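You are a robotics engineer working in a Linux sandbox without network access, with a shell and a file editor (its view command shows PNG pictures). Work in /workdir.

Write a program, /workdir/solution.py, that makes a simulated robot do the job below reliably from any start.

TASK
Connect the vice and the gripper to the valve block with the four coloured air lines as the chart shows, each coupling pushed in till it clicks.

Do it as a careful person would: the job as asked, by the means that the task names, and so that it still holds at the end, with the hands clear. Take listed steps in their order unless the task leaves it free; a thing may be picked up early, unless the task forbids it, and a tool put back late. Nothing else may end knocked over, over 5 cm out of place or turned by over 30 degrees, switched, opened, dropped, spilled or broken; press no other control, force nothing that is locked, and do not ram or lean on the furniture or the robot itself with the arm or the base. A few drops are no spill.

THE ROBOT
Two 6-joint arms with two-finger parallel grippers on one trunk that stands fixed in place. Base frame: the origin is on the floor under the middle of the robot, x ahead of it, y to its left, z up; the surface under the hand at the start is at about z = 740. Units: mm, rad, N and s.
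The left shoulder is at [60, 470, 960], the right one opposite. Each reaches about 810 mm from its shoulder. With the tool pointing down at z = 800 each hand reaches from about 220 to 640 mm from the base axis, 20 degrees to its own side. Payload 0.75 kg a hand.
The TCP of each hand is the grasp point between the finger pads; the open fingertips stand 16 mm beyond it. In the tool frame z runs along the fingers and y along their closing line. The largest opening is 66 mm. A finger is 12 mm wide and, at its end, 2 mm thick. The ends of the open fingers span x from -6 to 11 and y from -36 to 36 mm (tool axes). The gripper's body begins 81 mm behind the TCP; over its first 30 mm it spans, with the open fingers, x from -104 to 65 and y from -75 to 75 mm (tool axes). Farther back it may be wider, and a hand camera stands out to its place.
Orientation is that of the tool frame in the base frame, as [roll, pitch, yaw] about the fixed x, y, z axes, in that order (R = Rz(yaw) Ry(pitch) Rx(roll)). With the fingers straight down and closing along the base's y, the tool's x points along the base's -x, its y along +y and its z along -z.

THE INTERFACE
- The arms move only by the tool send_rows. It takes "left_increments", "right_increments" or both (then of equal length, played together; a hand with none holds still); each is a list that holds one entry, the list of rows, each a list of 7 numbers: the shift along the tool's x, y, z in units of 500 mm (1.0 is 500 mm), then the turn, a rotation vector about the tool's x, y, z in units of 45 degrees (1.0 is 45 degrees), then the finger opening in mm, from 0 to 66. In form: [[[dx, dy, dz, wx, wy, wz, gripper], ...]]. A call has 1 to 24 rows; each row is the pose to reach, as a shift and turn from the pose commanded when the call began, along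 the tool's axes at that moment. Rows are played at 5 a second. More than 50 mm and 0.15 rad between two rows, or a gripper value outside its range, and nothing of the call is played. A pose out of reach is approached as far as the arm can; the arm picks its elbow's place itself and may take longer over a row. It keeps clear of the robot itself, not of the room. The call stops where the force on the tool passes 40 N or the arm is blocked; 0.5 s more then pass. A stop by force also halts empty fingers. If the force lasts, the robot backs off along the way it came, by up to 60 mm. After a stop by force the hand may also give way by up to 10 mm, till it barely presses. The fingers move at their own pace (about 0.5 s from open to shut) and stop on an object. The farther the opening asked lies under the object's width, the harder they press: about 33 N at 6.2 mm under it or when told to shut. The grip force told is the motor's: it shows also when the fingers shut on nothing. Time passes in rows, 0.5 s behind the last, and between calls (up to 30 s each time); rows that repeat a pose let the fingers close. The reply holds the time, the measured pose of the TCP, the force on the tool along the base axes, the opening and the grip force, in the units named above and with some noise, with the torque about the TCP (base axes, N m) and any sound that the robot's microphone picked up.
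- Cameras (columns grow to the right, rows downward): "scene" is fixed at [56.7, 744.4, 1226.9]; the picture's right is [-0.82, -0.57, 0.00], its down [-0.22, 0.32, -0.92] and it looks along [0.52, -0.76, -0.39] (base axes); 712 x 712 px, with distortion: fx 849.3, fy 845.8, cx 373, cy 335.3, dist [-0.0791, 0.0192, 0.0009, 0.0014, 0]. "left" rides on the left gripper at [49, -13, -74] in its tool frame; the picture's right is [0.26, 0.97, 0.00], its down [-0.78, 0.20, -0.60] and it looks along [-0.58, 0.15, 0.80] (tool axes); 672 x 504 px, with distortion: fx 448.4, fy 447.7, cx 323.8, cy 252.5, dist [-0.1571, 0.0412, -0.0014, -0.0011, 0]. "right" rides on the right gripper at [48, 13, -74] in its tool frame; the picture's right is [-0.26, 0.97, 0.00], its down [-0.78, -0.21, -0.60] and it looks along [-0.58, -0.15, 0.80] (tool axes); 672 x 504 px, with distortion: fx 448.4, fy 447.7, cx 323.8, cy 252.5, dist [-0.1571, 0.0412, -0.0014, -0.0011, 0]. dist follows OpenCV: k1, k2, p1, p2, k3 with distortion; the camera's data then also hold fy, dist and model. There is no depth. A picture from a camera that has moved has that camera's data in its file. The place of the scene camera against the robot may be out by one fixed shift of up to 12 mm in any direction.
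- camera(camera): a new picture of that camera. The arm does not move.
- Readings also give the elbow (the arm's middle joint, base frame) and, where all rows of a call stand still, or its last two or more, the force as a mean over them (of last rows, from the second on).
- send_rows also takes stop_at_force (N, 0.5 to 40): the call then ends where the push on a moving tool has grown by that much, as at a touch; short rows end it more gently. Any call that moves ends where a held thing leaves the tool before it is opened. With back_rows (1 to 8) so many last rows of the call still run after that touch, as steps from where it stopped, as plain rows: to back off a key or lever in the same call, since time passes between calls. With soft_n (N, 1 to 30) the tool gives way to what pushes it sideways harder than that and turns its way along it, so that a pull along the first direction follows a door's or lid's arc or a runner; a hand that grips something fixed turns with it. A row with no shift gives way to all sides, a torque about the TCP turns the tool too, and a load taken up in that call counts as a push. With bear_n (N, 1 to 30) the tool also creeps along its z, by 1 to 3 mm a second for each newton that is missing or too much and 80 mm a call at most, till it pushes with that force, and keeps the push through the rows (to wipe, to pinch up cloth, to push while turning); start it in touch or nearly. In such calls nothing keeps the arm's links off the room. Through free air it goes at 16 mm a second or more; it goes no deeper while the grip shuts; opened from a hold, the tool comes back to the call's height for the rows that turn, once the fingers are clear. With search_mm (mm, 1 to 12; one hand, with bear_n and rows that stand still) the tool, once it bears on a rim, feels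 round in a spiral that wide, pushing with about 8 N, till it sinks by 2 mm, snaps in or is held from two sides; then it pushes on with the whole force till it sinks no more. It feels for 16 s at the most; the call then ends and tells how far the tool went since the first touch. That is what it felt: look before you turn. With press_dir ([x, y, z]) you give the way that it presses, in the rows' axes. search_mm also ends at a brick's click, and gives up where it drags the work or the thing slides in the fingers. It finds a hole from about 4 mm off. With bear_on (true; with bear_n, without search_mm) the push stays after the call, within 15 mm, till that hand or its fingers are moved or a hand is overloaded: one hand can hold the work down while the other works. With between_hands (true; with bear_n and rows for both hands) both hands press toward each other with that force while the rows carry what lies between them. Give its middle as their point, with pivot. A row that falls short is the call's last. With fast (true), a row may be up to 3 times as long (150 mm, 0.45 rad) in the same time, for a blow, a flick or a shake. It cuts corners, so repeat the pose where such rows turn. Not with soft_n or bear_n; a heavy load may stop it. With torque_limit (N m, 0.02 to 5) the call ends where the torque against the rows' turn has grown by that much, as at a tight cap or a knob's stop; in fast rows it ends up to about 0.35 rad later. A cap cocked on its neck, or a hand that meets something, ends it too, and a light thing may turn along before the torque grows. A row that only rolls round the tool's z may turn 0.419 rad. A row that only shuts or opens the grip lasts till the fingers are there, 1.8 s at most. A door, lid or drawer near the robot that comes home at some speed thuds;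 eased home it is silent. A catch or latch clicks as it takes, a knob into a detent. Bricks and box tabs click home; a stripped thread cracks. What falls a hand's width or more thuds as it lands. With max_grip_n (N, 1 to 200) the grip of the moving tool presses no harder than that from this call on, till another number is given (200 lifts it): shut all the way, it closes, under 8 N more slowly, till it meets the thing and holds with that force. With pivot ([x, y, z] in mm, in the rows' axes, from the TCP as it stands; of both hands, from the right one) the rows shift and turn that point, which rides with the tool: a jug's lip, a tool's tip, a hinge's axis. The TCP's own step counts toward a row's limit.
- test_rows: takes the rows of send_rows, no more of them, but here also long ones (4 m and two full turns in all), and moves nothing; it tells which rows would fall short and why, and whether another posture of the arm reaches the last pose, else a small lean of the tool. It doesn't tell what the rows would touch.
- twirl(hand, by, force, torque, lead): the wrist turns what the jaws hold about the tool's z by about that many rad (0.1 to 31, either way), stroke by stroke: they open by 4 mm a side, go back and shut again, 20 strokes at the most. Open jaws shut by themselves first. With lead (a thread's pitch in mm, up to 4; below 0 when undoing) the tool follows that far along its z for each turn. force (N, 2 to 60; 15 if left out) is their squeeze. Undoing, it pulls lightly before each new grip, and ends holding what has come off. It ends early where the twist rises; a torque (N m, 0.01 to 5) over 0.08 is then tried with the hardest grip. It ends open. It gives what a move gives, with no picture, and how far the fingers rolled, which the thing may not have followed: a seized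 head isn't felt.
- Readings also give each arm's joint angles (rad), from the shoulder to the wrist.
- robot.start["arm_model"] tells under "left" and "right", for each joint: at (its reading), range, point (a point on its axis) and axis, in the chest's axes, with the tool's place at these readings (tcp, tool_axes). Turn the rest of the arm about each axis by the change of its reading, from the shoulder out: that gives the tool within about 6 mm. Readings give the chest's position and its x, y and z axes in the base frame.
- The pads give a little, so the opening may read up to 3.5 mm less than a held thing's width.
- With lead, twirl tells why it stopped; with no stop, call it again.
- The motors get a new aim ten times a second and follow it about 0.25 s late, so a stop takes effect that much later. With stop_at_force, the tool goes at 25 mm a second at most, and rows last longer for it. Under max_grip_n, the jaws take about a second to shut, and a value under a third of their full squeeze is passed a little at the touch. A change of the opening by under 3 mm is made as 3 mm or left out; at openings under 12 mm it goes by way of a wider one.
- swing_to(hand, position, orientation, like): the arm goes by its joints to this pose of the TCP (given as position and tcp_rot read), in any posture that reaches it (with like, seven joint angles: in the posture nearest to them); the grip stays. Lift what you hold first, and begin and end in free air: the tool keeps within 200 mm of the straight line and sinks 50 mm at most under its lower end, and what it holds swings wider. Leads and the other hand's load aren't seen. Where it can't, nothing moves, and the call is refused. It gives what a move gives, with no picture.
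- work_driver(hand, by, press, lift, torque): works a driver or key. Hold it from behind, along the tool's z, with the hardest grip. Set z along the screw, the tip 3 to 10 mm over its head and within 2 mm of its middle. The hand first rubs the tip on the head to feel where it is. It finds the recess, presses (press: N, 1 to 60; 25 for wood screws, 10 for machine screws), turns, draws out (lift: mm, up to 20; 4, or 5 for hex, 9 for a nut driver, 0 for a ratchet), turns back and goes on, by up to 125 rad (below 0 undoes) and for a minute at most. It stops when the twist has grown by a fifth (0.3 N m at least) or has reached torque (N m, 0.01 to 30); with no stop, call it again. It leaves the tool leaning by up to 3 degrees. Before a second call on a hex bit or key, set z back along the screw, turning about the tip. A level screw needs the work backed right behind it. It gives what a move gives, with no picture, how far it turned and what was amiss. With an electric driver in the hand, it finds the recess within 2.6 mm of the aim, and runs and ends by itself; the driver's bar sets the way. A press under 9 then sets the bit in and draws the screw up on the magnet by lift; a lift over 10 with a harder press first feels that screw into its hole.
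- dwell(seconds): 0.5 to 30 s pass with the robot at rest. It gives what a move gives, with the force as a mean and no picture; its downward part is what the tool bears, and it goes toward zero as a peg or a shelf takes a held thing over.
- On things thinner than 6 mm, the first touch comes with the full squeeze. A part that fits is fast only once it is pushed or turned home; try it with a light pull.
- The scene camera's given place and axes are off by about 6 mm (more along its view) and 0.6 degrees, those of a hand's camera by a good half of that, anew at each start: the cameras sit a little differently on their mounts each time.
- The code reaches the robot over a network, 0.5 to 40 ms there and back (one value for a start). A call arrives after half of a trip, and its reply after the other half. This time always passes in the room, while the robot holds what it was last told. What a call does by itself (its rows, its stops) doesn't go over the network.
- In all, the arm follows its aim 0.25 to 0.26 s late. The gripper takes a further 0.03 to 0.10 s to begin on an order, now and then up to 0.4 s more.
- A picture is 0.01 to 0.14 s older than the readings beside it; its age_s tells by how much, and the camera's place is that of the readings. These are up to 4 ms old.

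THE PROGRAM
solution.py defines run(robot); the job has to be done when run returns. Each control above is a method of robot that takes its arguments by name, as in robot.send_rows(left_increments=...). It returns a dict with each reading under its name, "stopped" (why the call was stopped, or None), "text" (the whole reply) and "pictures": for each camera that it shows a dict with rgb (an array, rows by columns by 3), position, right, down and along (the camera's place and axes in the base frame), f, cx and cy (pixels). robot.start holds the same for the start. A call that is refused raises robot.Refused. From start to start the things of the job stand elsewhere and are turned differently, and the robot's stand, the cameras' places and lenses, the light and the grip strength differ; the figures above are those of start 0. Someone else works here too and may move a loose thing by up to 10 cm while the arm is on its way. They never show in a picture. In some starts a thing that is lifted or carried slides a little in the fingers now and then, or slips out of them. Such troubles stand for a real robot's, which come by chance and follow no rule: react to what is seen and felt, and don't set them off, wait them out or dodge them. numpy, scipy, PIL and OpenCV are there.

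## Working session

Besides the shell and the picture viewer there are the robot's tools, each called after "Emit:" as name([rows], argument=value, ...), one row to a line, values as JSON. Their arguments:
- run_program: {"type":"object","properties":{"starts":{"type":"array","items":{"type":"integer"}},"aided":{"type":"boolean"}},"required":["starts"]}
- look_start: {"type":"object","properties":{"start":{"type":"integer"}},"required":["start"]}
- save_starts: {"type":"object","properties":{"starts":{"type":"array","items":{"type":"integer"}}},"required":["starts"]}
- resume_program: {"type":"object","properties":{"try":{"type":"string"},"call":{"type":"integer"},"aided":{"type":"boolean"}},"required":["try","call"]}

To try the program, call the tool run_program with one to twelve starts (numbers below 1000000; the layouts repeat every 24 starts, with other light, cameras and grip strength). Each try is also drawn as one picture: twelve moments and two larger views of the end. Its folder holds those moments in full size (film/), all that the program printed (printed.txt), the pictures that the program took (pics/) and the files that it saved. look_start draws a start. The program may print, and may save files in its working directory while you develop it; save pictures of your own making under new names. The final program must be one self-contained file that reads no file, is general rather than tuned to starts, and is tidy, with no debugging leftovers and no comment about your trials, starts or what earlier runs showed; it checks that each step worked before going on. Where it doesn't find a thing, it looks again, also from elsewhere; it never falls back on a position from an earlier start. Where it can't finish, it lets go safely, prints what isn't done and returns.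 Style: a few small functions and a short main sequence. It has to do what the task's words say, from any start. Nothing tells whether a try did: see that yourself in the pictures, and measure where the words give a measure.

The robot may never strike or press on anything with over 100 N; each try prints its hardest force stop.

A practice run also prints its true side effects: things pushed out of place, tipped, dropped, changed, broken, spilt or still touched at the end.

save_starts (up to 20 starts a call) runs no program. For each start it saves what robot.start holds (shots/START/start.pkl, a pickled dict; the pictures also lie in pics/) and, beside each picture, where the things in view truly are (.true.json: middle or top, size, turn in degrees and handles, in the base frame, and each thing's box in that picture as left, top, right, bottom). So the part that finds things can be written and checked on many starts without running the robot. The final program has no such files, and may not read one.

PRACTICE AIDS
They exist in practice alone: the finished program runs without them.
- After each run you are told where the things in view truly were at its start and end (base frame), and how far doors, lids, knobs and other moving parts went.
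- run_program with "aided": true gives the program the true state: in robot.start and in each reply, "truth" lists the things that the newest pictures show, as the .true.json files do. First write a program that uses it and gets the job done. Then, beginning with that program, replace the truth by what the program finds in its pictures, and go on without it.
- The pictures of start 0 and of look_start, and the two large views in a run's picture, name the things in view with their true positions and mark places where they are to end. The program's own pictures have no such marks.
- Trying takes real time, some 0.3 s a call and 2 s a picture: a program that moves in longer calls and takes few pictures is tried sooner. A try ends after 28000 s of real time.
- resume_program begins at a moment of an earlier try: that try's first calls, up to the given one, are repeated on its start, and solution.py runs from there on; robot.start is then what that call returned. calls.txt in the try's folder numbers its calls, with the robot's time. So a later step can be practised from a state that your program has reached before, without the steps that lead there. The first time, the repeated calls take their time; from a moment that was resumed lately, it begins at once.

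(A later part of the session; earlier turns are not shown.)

```bash
cd /workdir; ls dev runs | head -100; wc -l dev/p*.py; cat dev/p1_vision.py
```

```text
dev:
__pycache__
base.py
dbg.py
ds.py
logsheet.py
mk.sh
p1_vision.py
p2_arm.py
p3_survey.py
p4_job.py
p9_dbg.py
poses.pkl
ringobs.pkl
sheet.py
t1.py
t10.py
t11.py
t12.py
t13.py
t14.py
t15.py
t16.py
t17.py
t2.py
t3.py
t4.py
t5.py
t6.py
t7.py
t8.py
t9.py
tracer.py
vis0.py
x1.py
x2.py
x3.py
x4.py
x5.py

runs:
003_start3
004_start0
005_start0
006_start0
006_start1
007_start14
007_start20
007_start23
007_start8
008_start0
008_start1
008_start8
009_start0
009_start1
010_start0
010_start1
011_start0
011_start1
012_start0
012_start1
013_start1
013_start14
014_start0
014_start1
  388 dev/p1_vision.py
  131 dev/p2_arm.py
   82 dev/p3_survey.py
  370 dev/p4_job.py
    7 dev/p9_dbg.py
  978 total
"""Connects the vice and the gripper to the valve block with four air lines, as the chart shows."""
from itertools import product

import cv2
import numpy as np
from scipy import ndimage
from scipy.optimize import least_squares
from scipy.spatial.transform import Rotation

UP = np.array([0.0, 0.0, 1.0])
BENCH_Z = 740.0
COLOURS = ("red", "yellow", "green", "blue")
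HUES = {"red": 2, "yellow": 43, "green": 140, "blue": 220}
CHROMA = {"red": (1, -1, 0), "yellow": (0.25, 0.75, -1), "green": (-0.8, 1, -0.2), "blue": (-0.5, -0.5, 1)}

# The blocks are bolted down in one row. Row frame: x into the ports, y to the left, z up.
PORTS = ["vice OPEN", "vice CLOSE", "valve A", "valve B", "valve C", "valve D", "gripper OPEN", "gripper CLOSE"]
PORT_Y = np.array([225.0, 177.0, 60.0, 20.0, -20.0, -60.0, -177.0, -225.0])
PORT_BLOCK = [name.split()[0] for name in PORTS]
PORT_Z = BENCH_Z + 43.0
RING_RADIUS, RING_HOLE = 10.1, 6.05

# Coupling frame: origin in its middle, x toward the nipple's tip.
TIP, HEX_FRONT, HEX_BACK, TAIL = 25.0, 12.2, -16.0, -25.0
LYING_Z = BENCH_Z + 7.5


def lathe(profile, sides):
    """Corner points of a solid around the x axis with the given (x, radius) profile."""
    angles = np.arange(sides) * 2 * np.pi / sides
    return np.array([[x, r * np.cos(a), r * np.sin(a)] for x, r in profile for a in angles])


NIPPLE = lathe([(HEX_FRONT, 3.9), (TIP - 1.9, 3.9), (TIP - 0.95, 3.65), (TIP - 0.25, 2.95), (TIP, 2.0)], 16)
HEXAGON = lathe([(HEX_BACK, 8.66), (HEX_FRONT, 8.66)], 6)
FERRULE = lathe([(TAIL, 4.45), (HEX_BACK, 6.3)], 16)
STUB = lathe([(TAIL - 8, 2.9), (TAIL, 2.9)], 16)


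# ---------------------------------------------------------------- geometry

def unit(v):
    return v / np.linalg.norm(v, axis=-1, keepdims=True)


def ramp(values, low, high):
    return np.clip((values - low) / (high - low), 0.0, 1.0)


class Pose:
    """A rigid placement. `a @ b` chains two of them, `a @ points` places points."""

    def __init__(self, pos=(0, 0, 0), rot=None):
        self.pos = np.array(pos, float)
        self.rot = np.eye(3) if rot is None else np.array(rot, float)

    @staticmethod
    def of(pos=(0, 0, 0), heading=0.0, pitch=0.0, roll=0.0):
        return Pose(pos, Rotation.from_euler("ZYX", [heading, pitch, roll], degrees=True).as_matrix())

    def __matmul__(self, other):
        if isinstance(other, Pose):
            return Pose(self @ other.pos, self.rot @ other.rot)
        return np.asarray(other, float) @ self.rot.T + self.pos

    def inverse(self):
        return Pose(-self.pos @ self.rot, self.rot.T)

    def shifted(self, by):
        return Pose(self.pos + by, self.rot)

    def nudged(self, step):
        """Shifted (mm) and turned (rotation vector, degrees) along its own axes."""
        return self @ Pose(step[:3], Rotation.from_rotvec(step[3:], degrees=True).as_matrix())

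    def twist_to(self, other):
        """The shift (mm) and turn (rad) in base axes that lead to the other pose."""
        return np.r_[other.pos - self.pos, Rotation.from_matrix(other.rot @ self.rot.T).as_rotvec()]

    @property
    def axis(self):
        return self.rot[:, 0]

    @property
    def heading(self):
        return np.degrees(np.arctan2(self.axis[1], self.axis[0]))


def refine(pose, misfit, spread):
    """The pose near the given one with the least misfit; spread tells how far off each freedom may be."""
    spread = np.array(spread, float)
    fit = least_squares(lambda x: np.r_[misfit(pose.nudged(x * spread)), x], np.zeros(6), ftol=1e-5, max_nfev=30)
    return pose.nudged(fit.x * spread)


def forgiving(errors, scale):
    """Residuals in units of scale, in which outliers count for little."""
    return np.sign(errors) * np.sqrt(np.log1p((errors / scale) ** 2))


# ---------------------------------------------------------------- pictures

class View:
    """A hand camera's picture, freed of distortion and colour cast, with its colours told apart."""

    def __init__(self, picture):
        axes = np.array([picture["right"], picture["down"], picture["along"]], float).T
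        self.camera = Pose(picture["position"], Rotation.from_matrix(axes).as_matrix())
        lens = np.array([[picture["f"], 0, picture["cx"]], [0, picture.get("fy", picture["f"]), picture["cy"]], [0, 0, 1]])
        self.lens = lens + [[0, 0, 30], [0, 0, 20], [0, 0, 0]]
        rgb = np.asarray(picture["rgb"], np.float32)
        size = (rgb.shape[1] + 60, rgb.shape[0] + 40)
        maps = cv2.initUndistortRectifyMap(lens, np.array(picture.get("dist", [0] * 5), float), None, self.lens, size, cv2.CV_32FC1)
        self.rgb = cv2.GaussianBlur(cv2.remap(rgb / self.white(rgb), *maps, cv2.INTER_LINEAR), (0, 0), 0.8)
        self.hue, self.sat, self.val = cv2.split(cv2.cvtColor(self.rgb, cv2.COLOR_RGB2HSV))
        self.paint = {colour: self.tinted(hue) for colour, hue in HUES.items()}
        self.gold = self.paint["yellow"]
        self.lines = np.max(list(self.paint.values()), 0)

    @staticmethod
    def white(rgb):
        """The colour of the light grey things, which fill most of a picture."""
        pixels = rgb[::3, ::3].reshape(-1, 3)
        top = pixels.max(1)
        grey = pixels[(np.ptp(pixels, axis=1) < 0.3 * top) & (top > 0.5 * np.percentile(top, 95))]
        if len(grey) < 100:
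            return np.full(3, 160.0, np.float32)
        return (np.median(grey / grey.mean(1, keepdims=True), 0) * np.percentile(grey.mean(1), 60)).astype(np.float32)

    def tinted(self, hue):
        off = np.abs((self.hue - hue + 180) % 360 - 180)
        return ramp(off, 24, 15) * ramp(self.sat, 0.2, 0.42) * ramp(self.sat * self.val, 0.05, 0.14)

    def chroma(self, colour):
        return self.rgb @ np.array(CHROMA[colour], np.float32)

    def project(self, points):
        seen = (self.camera.inverse() @ points) @ self.lens.T
        return seen[..., :2] / np.maximum(seen[..., 2:], 1e-3)

    def rays(self, pixels):
        pixels = np.asarray(pixels, float)
        lifted = np.concatenate([pixels, np.ones_like(pixels[..., :1])], -1)
        return unit(lifted @ np.linalg.inv(self.lens).T @ self.camera.rot.T)

    def on_plane(self, pixels, point, normal=UP):
        rays = self.rays(pixels)
        return self.camera.pos + rays * (((point - self.camera.pos) @ normal) / (rays @ normal))[..., None]

    def sample(self, layer, points):
        return read_layer(layer, self.project(points))


def read_layer(layer, pixels):
    return ndimage.map_coordinates(layer, [pixels[..., 1], pixels[..., 0]], order=1)


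def find_edges(layer, pixels, normals, reach):
    """Where the layer drops most along each normal, and whether it drops enough to be an edge."""
    steps = np.arange(-reach - 2, reach + 2.1, 0.5)
    profiles = read_layer(layer, pixels[:, None] + normals[:, None] * steps[:, None])
    drops = -np.gradient(profiles, 0.5, axis=1)
    best = 4 + np.argmax((drops * np.exp(-0.5 * (steps / reach) ** 2))[:, 4:-4], axis=1)
    around = best[:, None] + np.arange(-4, 5)
    near = np.take_along_axis(drops, around, 1)
    weights = np.maximum(near - 0.5 * near[:, 4:5], 0) + 1e-9
    offsets = (weights * steps[around]).sum(1) / weights.sum(1)
    return pixels + normals * offsets[:, None], near[:, 4] > 0.012


def fit_outline(view, pose, outline, spread, reaches):
    """Pulls a model's outline onto the picture's edges. Returns the pose and the share of outline that lies on one."""
    start = pose
    spread = np.array(spread, float)
    for reach in reaches:
        pieces = [(points, normals, *find_edges(layer, view.project(pose @ points), normals, reach))
                  for layer, points, normals in outline(pose) if len(points)]
        if not pieces:
            return pose, 0.0
        points, normals, edges, found = (np.concatenate(column) for column in zip(*pieces))
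        scale = max(0.8, reach / 4)

        def errors(x):
            return ((view.project(start.nudged(x * spread) @ points) - edges) * normals).sum(1)[found]
        guess = np.zeros(6) if pose is start else guess
        guess = least_squares(lambda x: np.r_[0.5 * forgiving(errors(x), scale), x], guess, ftol=1e-5, max_nfev=25).x
        pose = start.nudged(guess * spread)
    return pose, np.sum(np.abs(errors(guess)) < 1.5) / len(points)


# ---------------------------------------------------------------- couplings

def hull_of(view, pose, corners):
    """The corners on a convex solid's outline, their pixels and the outward normals of the sides that follow them."""
    pixels = view.project(pose @ corners)
    order = cv2.convexHull(pixels.astype(np.float32), returnPoints=False).ravel()
    sides = np.roll(pixels[order], -1, 0) - pixels[order]
    return corners[order], pixels[order], unit(sides @ [[0, -1], [1, 0]] + 1e-9)


def depth_inside(hull, pixels):
    _, corners, normals = hull
    return ((corners * normals).sum(1) - pixels @ normals.T).min(1)


def coupling_outline(view, colour, pose):
    """Points on the visible outlines of a coupling's parts, with the layer that drops there."""
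    paint, brass = view.chroma(colour), view.chroma("yellow")
    parts = [(STUB, paint), (FERRULE, brass), (HEXAGON, paint), (NIPPLE, brass)]
    if (pose.inverse() @ view.camera.pos)[0] > 0:
        parts.reverse()
    hulls = [hull_of(view, pose, corners) for corners, _ in parts]
    for index, ((corners, pixels, normals), (_, layer)) in enumerate(zip(hulls, parts)):
        lengths = np.linalg.norm(np.roll(pixels, -1, 0) - pixels, axis=1)
        along = np.interp(np.arange(0, lengths.sum(), 3.0), np.r_[0, np.cumsum(lengths)], np.arange(len(lengths) + 1))
        side, share = along.astype(int), along[:, None] % 1
        points = corners[side] * (1 - share) + np.roll(corners, -1, 0)[side] * share
        seen = points[:, 0] > TAIL - 5
        for cover in hulls[:index] + (hulls[index + 1:] if colour == "yellow" else []):
            seen &= depth_inside(cover, view.project(pose @ points)) < -1.5
        yield layer, points[seen], normals[side][seen]


def fit_coupling(view, colour, pose, spread):
    """Fits the coupling's shape to the picture, however its hexagon is rolled."""
    def outline(trial):
        return coupling_outline(view, colour, trial)
    fits = [fit_outline(view, pose @ Pose.of(roll=roll), outline, spread, (10, 6, 3, 2)) for roll in (0, 30)]
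    return max(fits, key=lambda fit: fit[1])


def likeness(view, colour, centres, axes):
    """How much the picture looks like a coupling at each of many places (up to 1), by a few probe points."""
    across = unit(np.cross(view.camera.pos - centres, axes))
    frames = np.stack([axes, across, np.cross(axes, across)], 1)
    paint, gold = view.paint[colour], view.gold
    either = np.maximum(paint, gold)

    def mean(layer, probes):
        return view.sample(layer, centres[:, None] + np.array(probes, float) @ frames).mean(1)
    body = mean(paint, [(x, y, -4) for x in (-11, -4, 3, 10) for y in (-5.5, 0, 5.5)])
    nipple = mean(gold, [(20, -1.5, -3), (20, 1.5, -3), (23, 0, -2)])
    ferrule = mean(gold, [(-18, -3, -4), (-18, 3, -4), (-22, 0, -4)])
    hose = mean(paint, [(-29, 0, 0), (-33, 0, 0), (-37, 0, 0)])
    beside = mean(either, [(x, side * y, z) for x, y, z in ((-10, 11, 0), (8, 11, 0), (20, 7, -3), (-27, 7.5, 0)) for side in (-1, 1)])
    ahead = mean(either, [(30, 0, -3), (33, 0, -3)])
    return (3 * body + nipple + ferrule + hose) / 6 - 0.5 * beside - 0.15 * ahead


def bench_grid(view, step):
    """Points at the height of lying couplings, all over the near part of the bench that the picture shows."""
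    span = np.arange(-330, 330, step)
    grid = np.stack(np.meshgrid(view.camera.pos[0] + span, view.camera.pos[1] + span, [LYING_Z], indexing="ij"), -1)
    return grid[:, :, 0]


def lying_couplings(view, colour):
    """The couplings of a colour that lie on the bench, best first, as (pose, likeness)."""
    grid = bench_grid(view, 1.5)
    solid = ndimage.uniform_filter(view.sample(view.paint[colour], grid), 7)
    spots = grid[solid > 0.75]
    spots = spots[::1 + len(spots) // 1500]
    if not len(spots):
        return []
    headings = np.arange(0, 360, 10.0)
    scores = np.array([likeness(view, colour, spots, np.tile(Pose.of(heading=h).axis, (len(spots), 1))) for h in headings])
    best, found = scores.max(0), []
    while len(found) < 4 and best.max() > 0.5:
        index = best.argmax()
        start = Pose.of(spots[index], headings[scores[:, index].argmax()])
        found.append(best_nearby(view, colour, start, np.arange(-3, 3.1), np.arange(-2, 2.1), [0], headings=np.arange(-8, 9, 2)))
        best[np.all(np.abs(found[-1][0].inverse() @ spots) < (34, 11, 1), axis=1)] = 0
    return found


def crowding(views, points):
    """For each point, how surely a line lies there: one picture shows paint, and none shows bare bench around it."""
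    painted = np.max([view.sample(view.lines, points) for view, _ in views], 0)
    bare = np.max([view.sample(layer, points) for view, layer in views], 0)
    return painted * (1 - bare)


def with_bare(view, margin):
    """The view and where it shows neither a line nor a finger within so many pixels."""
    return view, ndimage.minimum_filter(((view.lines < 0.3) & (view.val > 0.45)).astype(np.float32), 2 * margin + 1)


def best_nearby(view, colour, pose, xs, ys, zs, headings=(0,), pitches=(0,)):
    """The likeliest pose among shifts and turns of the given one, and its likeness."""
    trials = np.stack(np.meshgrid(xs, ys, zs, headings, pitches), -1).reshape(-1, 5).astype(float)
    turns = Rotation.from_euler("ZY", trials[:, 3:], degrees=True).as_matrix()
    scores = likeness(view, colour, pose @ trials[:, :3], turns[:, :, 0] @ pose.rot.T)
    best = np.argmax(scores - 1e-3 * np.abs(trials).sum(1))
    return pose @ Pose(trials[best, :3], turns[best]), scores[best]


# ---------------------------------------------------------------- ports and chart

def port_of(row, index):
    return row @ Pose((0, PORT_Y[index], 0))


def ring_outline(view, pose, offsets, hidden=()):
    """Points on both edges of the gold rings that lie at these offsets along a pose's y."""
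    layer = view.chroma("yellow")
    for radius, outward in ((RING_RADIUS, 1), (RING_HOLE, -1)):
        circle = lathe([(0, radius)], int(radius * 6))
        for offset in offsets:
            points = circle + (0, offset, 0)
            pixels = view.project(pose @ points)
            normals = unit((np.roll(pixels, -1, 0) - np.roll(pixels, 1, 0)) @ [[0, -1], [1, 0]])
            normals *= outward * np.sign(((pixels - pixels.mean(0)) * normals).sum())
            seen = np.ones(len(points), bool)
            for hull in hidden:
                seen &= depth_inside(hull, pixels) < -3
            yield layer, points[seen], normals[seen]


def whole_rings(view):
    """The gold rings that are seen in full, as (place, block that the face around them looks like)."""
    contours, tree = cv2.findContours((view.gold > 0.6).astype(np.uint8), cv2.RETR_CCOMP, cv2.CHAIN_APPROX_NONE)
    rings = []
    for contour, links in zip(contours, tree[0] if contours else []):
        if links[3] >= 0 or links[2] < 0 or len(contour) < 25:
            continue
        centre, widths, _ = cv2.fitEllipse(contour)
        if abs(cv2.contourArea(contour) / (np.pi * widths[0] * widths[1] / 4) - 1) > 0.06:
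            continue
        ray = view.rays(centre)
        spread = np.percentile(np.arccos(np.minimum(view.rays(contour[:, 0]) @ ray, 1)), 92)
        around = centre + (contour[:, 0] - centre) * 1.35
        red, _, blue = (np.median(read_layer(view.rgb[..., k], around)) for k in range(3))
        block = "valve" if red > 0.55 else "vice" if blue > 1.25 * red else "gripper"
        rings.append((view.camera.pos + ray * RING_RADIUS / np.tan(spread), block))
    return [ring for ring in rings if abs(ring[0][2] - PORT_Z) < 45]


def find_row(view, guess, doubt):
    """The pose of the row of ports as this picture shows it and the middle of the seen ports' offsets, or None."""
    rings = whole_rings(view)
    if len(rings) < 2:
        return None
    places = guess.inverse() @ np.array([place for place, _ in rings])
    options = {}
    for shift in (places[:, 1, None] - PORT_Y).ravel():
        gaps = np.abs(places[:, 1, None] - shift - PORT_Y)
        pairs = tuple((ring, port) for ring, port in enumerate(gaps.argmin(1)) if gaps[ring, port] < 13)
        fitting = sum(1 if rings[ring][1] == PORT_BLOCK[port] else 0.2 for ring, port in pairs)
        options[pairs] = fitting - 0.5 * (shift / doubt) ** 2
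    pairs, *others = sorted(options, key=options.get, reverse=True)
    rivals = [other for other in others if not set(other) & set(pairs)]
    if len(pairs) < 2 or (rivals and options[pairs] - options[rivals[0]] < 0.5):
        return None
    seen = np.array([rings[ring][0] for ring, _ in pairs])
    offsets = PORT_Y[[port for _, port in pairs]]
    middle, offsets = offsets.mean(), offsets - offsets.mean()

    def misfit(pose):
        points = pose @ np.outer(offsets, (0, 1, 0))
        return np.r_[(view.project(points) - view.project(seen)).ravel(), (points - seen).ravel() / 8]
    pose = refine(Pose(seen.mean(0), guess.rot), misfit, (20, 20, 20, 4, 4, 4))
    pose, share = fit_outline(view, pose, lambda trial: ring_outline(view, trial, offsets), (20, 20, 20, 4, 4, 4), (4, 2, 2))
    return (pose, middle) if share > 0.7 else None


def read_chart(view, row):
    """The two ports that the chart gives to each colour, or None. Its eight dots stand in the order of the ports."""
    dots = []
    for colour in COLOURS:
        thickness = ndimage.distance_transform_edt(view.paint[colour] > 0.5)
        smooth = ndimage.gaussian_filter(thickness, 1)
        peaks = np.argwhere((smooth == ndimage.maximum_filter(smooth, 13)) & (thickness > 2))
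        found = []
        for v, u in peaks:
            place = row.inverse() @ view.on_plane((u, v), row @ (250, 0, 0), row.axis)
            around = (u, v) + lathe([(0, 2 * thickness[v, u] + 2)], 24)[:, 1:]
            on_card = np.mean((read_layer(view.val, around) > 0.6) & (read_layer(view.sat, around) < 0.25)) > 0.55
            if on_card and abs(place[1]) < 400 and 50 < place[2] < 250:
                found.append((smooth[v, u], place[1], place[2], colour))
        dots += sorted(found, reverse=True)[:2]
    if len(dots) < 8:
        return None
    dots.sort(key=lambda dot: -dot[1])
    _, ys, zs, colours = zip(*dots)
    in_line = np.abs(np.polyval(np.polyfit(ys, zs, 1), ys) - zs).max() < 5
    if not in_line or set(colours[2:6]) != set(COLOURS):
        return None
    return {colour: [port for port in range(8) if colours[port] == colour] for colour in COLOURS}
```

```bash
cd /workdir; cat dev/p2_arm.py dev/p3_survey.py
```

```text
# ---------------------------------------------------------------- arms

JOINTS = [0, 1, 3, 4, 5, 6]
PLAY = np.array([0.0015, 0.013, 0.0065, 0.003, 0.0035, 0.0035])  # how far friction makes each joint trail its command
STIFFNESS = np.array([77.0, 260.0, 280.0, 75.0, 160.0, 8.0])  # N m per rad
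FINGERS_DOWN = np.diag([-1.0, 1.0, -1.0])


def tool_pose(pos, heading, lean, roll=0.0):
    """The tool with its camera behind it, its fingers leaning forward by lean, rolled about the heading."""
    return Pose(pos, Rotation.from_euler("ZXY", [heading, roll, -lean], degrees=True).as_matrix() @ FINGERS_DOWN)


class Arm:
    """One arm. Its poses are true ones: the motors' readings, mended by the bias that the survey finds."""

    def __init__(self, robot, side):
        self.robot, self.side = robot, side
        self.sign = 1 if side == "left" else -1
        self.model = robot.start["arm_model"][side]
        self.chest = Pose(robot.start["chest position"], np.transpose(robot.start["chest axes"]))
        self.shoulder = self.chest @ self.model["point"][1]
        self.bias, self.camera_shift = np.zeros(6), np.zeros(3)
        self.lead, self.opening, self.clicked = np.zeros(6), 66.0, False
        self.take_reading(robot.start)

    def take_reading(self, reply):
        def value(name):
            return np.array(reply[f"{self.side}_{name}"], float)
        self.read = Pose(value("position"), Rotation.from_euler("xyz", value("tcp_rot")).as_matrix())
        self.joints = self.solve(self.read, value("joint angles")[JOINTS])
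        self.width, self.stopped, self.text = float(value("width")), reply["stopped"], reply["text"]
        self.clicked |= "snap" in self.text or "click" in self.text
        self.force, self.grasp, self.t = value("force"), value("grasp_force"), reply["t"]  #DBG

    @property
    def pose(self):
        return self.kinematics(self.joints + self.bias)[0]

    def look(self):
        view = View(self.robot.camera(camera=self.side)["pictures"][self.side])
        self.mount = self.read.inverse() @ view.camera
        view.camera = self.pose @ self.mount.shifted(self.camera_shift)
        return view

    def kinematics(self, joints):
        """The tool's pose and the Jacobian at these joint angles."""
        moved, axes, points = self.chest, [], []
        for joint, angle in zip(JOINTS, joints):
            axis, point = unit(np.array(self.model["axis"][joint])), np.array(self.model["point"][joint])
            axes.append(moved.rot @ axis)
            points.append(moved @ point)
            turn = cv2.Rodrigues(axis * (angle - self.model["at"][joint]))[0]
            moved = moved @ Pose(point - turn @ point, turn)
        tool = moved @ Pose(self.model["tcp"], Rotation.from_matrix(np.transpose(self.model["tool_axes"])).as_matrix())
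        return tool, np.vstack([np.cross(axes, tool.pos - points).T, np.transpose(axes)])

    def solve(self, pose, joints):
        """The joint angles near the given ones that put the tool at this pose."""
        weights = np.array([1, 1, 1, 200, 200, 200])
        for _ in range(3):
            tool, jacobian = self.kinematics(joints)
            jacobian, gap = jacobian * weights[:, None], tool.twist_to(pose) * weights
            joints = joints + np.linalg.solve(jacobian.T @ jacobian + 25 * np.eye(6), jacobian.T @ gap)
        return joints

    def angles_of(self, pose):
        """Heading, roll and lean of a tool pose; the heading is counted the way round that the wrist can turn."""
        heading, roll, pitch = Rotation.from_matrix(pose.rot @ FINGERS_DOWN).as_euler("ZXY", degrees=True)
        outward = np.degrees(np.arctan2(*(pose @ (0, 0, -200) - self.shoulder)[1::-1]))
        return np.array([outward + (heading - outward + 180) % 360 - 180, roll, -pitch]), outward

    def stretch(self, pose):
        """How far the wrist is from the shoulder in this pose."""
        return np.linalg.norm(pose @ (0, 0, -200) - self.shoulder)

    def reaches(self, pose, margin=0.0):
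        (heading, _, _), outward = self.angles_of(pose)
        return 250 < self.stretch(pose) < 592 - margin and abs(heading - outward) < 160 - margin

    def send(self, commands):
        """Plays joint commands as rows. Tells whether nothing stopped them."""
        way, last = [], self.joints + self.lead
        for command in commands:
            step = self.kinematics(last)[0].twist_to(self.kinematics(command)[0])
            count = 1 + int(max(np.linalg.norm(step[:3]) / 45, np.linalg.norm(step[3:]) / 0.135))
            way += list(np.linspace(last, command, count + 1)[1:])
            last = command
        for part in np.array_split(way, 1 + (len(way) - 1) // 24):
            origin = self.kinematics(self.joints + self.lead)[0].inverse()
            steps = [origin @ self.kinematics(command)[0] for command in part]
            rows = [[*step.pos / 500, *Rotation.from_matrix(step.rot).as_rotvec() / (np.pi / 4), self.opening] for step in steps]
            self.take_reading(self.robot.send_rows(**{f"{self.side}_increments": [np.array(rows).tolist()]}))
            self.lead = np.zeros(6) if "now the measured one" in self.text else part[-1] - self.joints
            if self.stopped:
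                return False
        return True

    def move(self, *targets, pace=30.0):
        """Goes through the targets along straight lines, each joint's command leading it by its play."""
        way, end = [], np.r_[self.pose.pos, self.angles_of(self.pose)[0]]
        for target in targets:
            start, end = end, np.r_[target.pos, self.angles_of(target)[0]]
            count = 1 + int(max(np.linalg.norm((end - start)[:3]) / pace, np.abs(end - start)[3:].sum() / 6))
            way += [start + (end - start) * step / count for step in (*range(1, count), count - 0.25, count)]
        before, joints, lead, commands = self.joints, self.joints, np.clip(self.lead, -PLAY, PLAY), []
        for point in way:
            following = self.solve(tool_pose(point[:3], point[3], point[5], point[4]), joints + self.bias) - self.bias
            lead = lead + ramp(np.abs(following - joints), 0, 0.001) * (PLAY * np.sign(following - joints) - lead)
            joints = following
            commands.append(joints + lead)
        done = self.send(commands)
        if done:
            self.lead = np.where(np.abs(self.joints - before) > 0.004, lead, np.clip(self.lead, -PLAY, PLAY))
        trace("move", self, targets[-1])  #DBG
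        return done

    def grip(self, opening):
        self.opening = float(opening)
        self.send([self.joints + self.lead] * 3)

    def push(self, point, direction, force, rest):
        """Presses on a point with a force, bending each soft joint by its own share so that the tool keeps its line."""
        tool, jacobian = self.kinematics(self.joints + self.bias)
        wrench = force * np.r_[direction, np.cross(point - tool.pos, direction)] / 1000
        command = self.joints + rest + jacobian.T @ wrench / STIFFNESS
        done = self.send([*np.linspace(self.joints + self.lead, command, 4)[1:], command])
        trace("move", self, self.pose)  #DBG
        return done


# ---------------------------------------------------------------- survey

# Places in the row's frame from which an arm looks at the ports: back, aside, up, heading, lean, roll (left arm's signs).
STATIONS = [(140, 0, 110, 0, 10, -10), (130, 200, 100, 0, 15, 0), (90, 230, 30, -30, 25, 10), (90, 150, 30, 40, 15, 0),
            (75, 40, 25, 0, 20, -30), (90, 70, 35, -40, 15, -5)]
CHART_STATIONS = [(230, 180, 280, -26, 12), (230, 140, 250, -10, 20), (230, 140, 250, -32, 20), (200, 60, 190, -7, 70)]
SAFE_Z = BENCH_Z + 125


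def calibrate(arms, sightings, row):
    """Finds the row's place and each arm's joint and camera errors that best explain all sightings of the row."""
    spread = np.r_[np.radians([1.2, 0.8, 0.8, 3, 2, 3]), 2.5, 2.5, 3]

    def misfit(x):
        place = Pose.of((*row.pos[:2] + x[:2], PORT_Z), row.heading + x[2])
        for arm, errors in zip(arms, x[3:].reshape(2, 9) * spread):
            arm.bias, arm.camera_shift = errors[:6], errors[6:]
        gaps = [x[3:], place.heading / 3]
        for arm, joints, seen, middle in sightings:
            camera = arm.kinematics(joints + arm.bias)[0] @ arm.mount.shifted(arm.camera_shift)
            gap = (place @ Pose((0, middle, 0))).twist_to(camera @ seen)
            gaps.append(forgiving(np.r_[gap[:3] / (np.linalg.norm(seen.pos) / 130), np.degrees(gap[3:]) / (0.7, 1.5, 0.7)], 2) * 2)
        return np.hstack(gaps), place
    fit = least_squares(lambda x: misfit(x)[0], np.zeros(21), ftol=1e-4, max_nfev=25)
    trace("cal", np.round(fit.x[3:].reshape(2, 9) * spread * ([57.3] * 6 + [1] * 3), 1).tolist(), misfit(fit.x)[1], fit.cost)  #DBG
    return misfit(fit.x)[1]


def rise_to(arm, target):
    """Goes up, clear of everything, and then to the target."""
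    arm.move(arm.pose.shifted(UP * max(0.0, SAFE_Z - arm.pose.pos[2])), target)


def park(arm):
    home = tool_pose((290, 380 * arm.sign, 1010), -40 * arm.sign, 0)
    if np.linalg.norm(arm.pose.pos - home.pos) > 20:
        rise_to(arm, home)


def survey(arms):
    """Looks at the ports from afar and then from near. Returns the row's pose, or None."""
    row, sightings = Pose((500, 0, PORT_Z)), []

    def sight(arm, pose, doubt):
        arm.move(pose)
        view = arm.look()
        found = find_row(view, row, doubt)
        trace("pic", "row", view, [], [found[0] @ Pose((0, y - found[1], 0)) for y in PORT_Y] if found else [], *(found or []))  #DBG
        if found:
            sightings.append((arm, arm.joints, view.camera.inverse() @ found[0], found[1]))
        return found

    for arm in arms:
        if not any(sight(arm, tool_pose((x, y * arm.sign, 970), 0, 0), 100) for x, y in ((330, 170), (290, 120), (370, 220))):
            return None
        park(arm)
    row = calibrate(arms, sightings, row)
    for arm in arms:
        for back, aside, up, heading, lean, roll in STATIONS:
            pose = tool_pose(row @ (-back, aside * arm.sign, up), row.heading + heading * arm.sign, lean, roll * arm.sign)
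            if arm.reaches(pose) and sight(arm, pose, 12):
                row = calibrate(arms, sightings, row)
        park(arm)
    return row


def read_wiring(arms, row):
    """Looks at the chart from one place after another until it can be read."""
    for back, aside, up, heading, lean in CHART_STATIONS:
        for arm in arms:
            pose = tool_pose(row @ (-back, aside * arm.sign, up), row.heading + heading * arm.sign, lean)
            if arm.reaches(pose):
                arm.move(pose)
                view = arm.look()
                wiring = read_chart(view, row)
                trace("pic", "chart", view, [], [], wiring)  #DBG
                park(arm)
                if wiring:
                    return wiring
    return None
```

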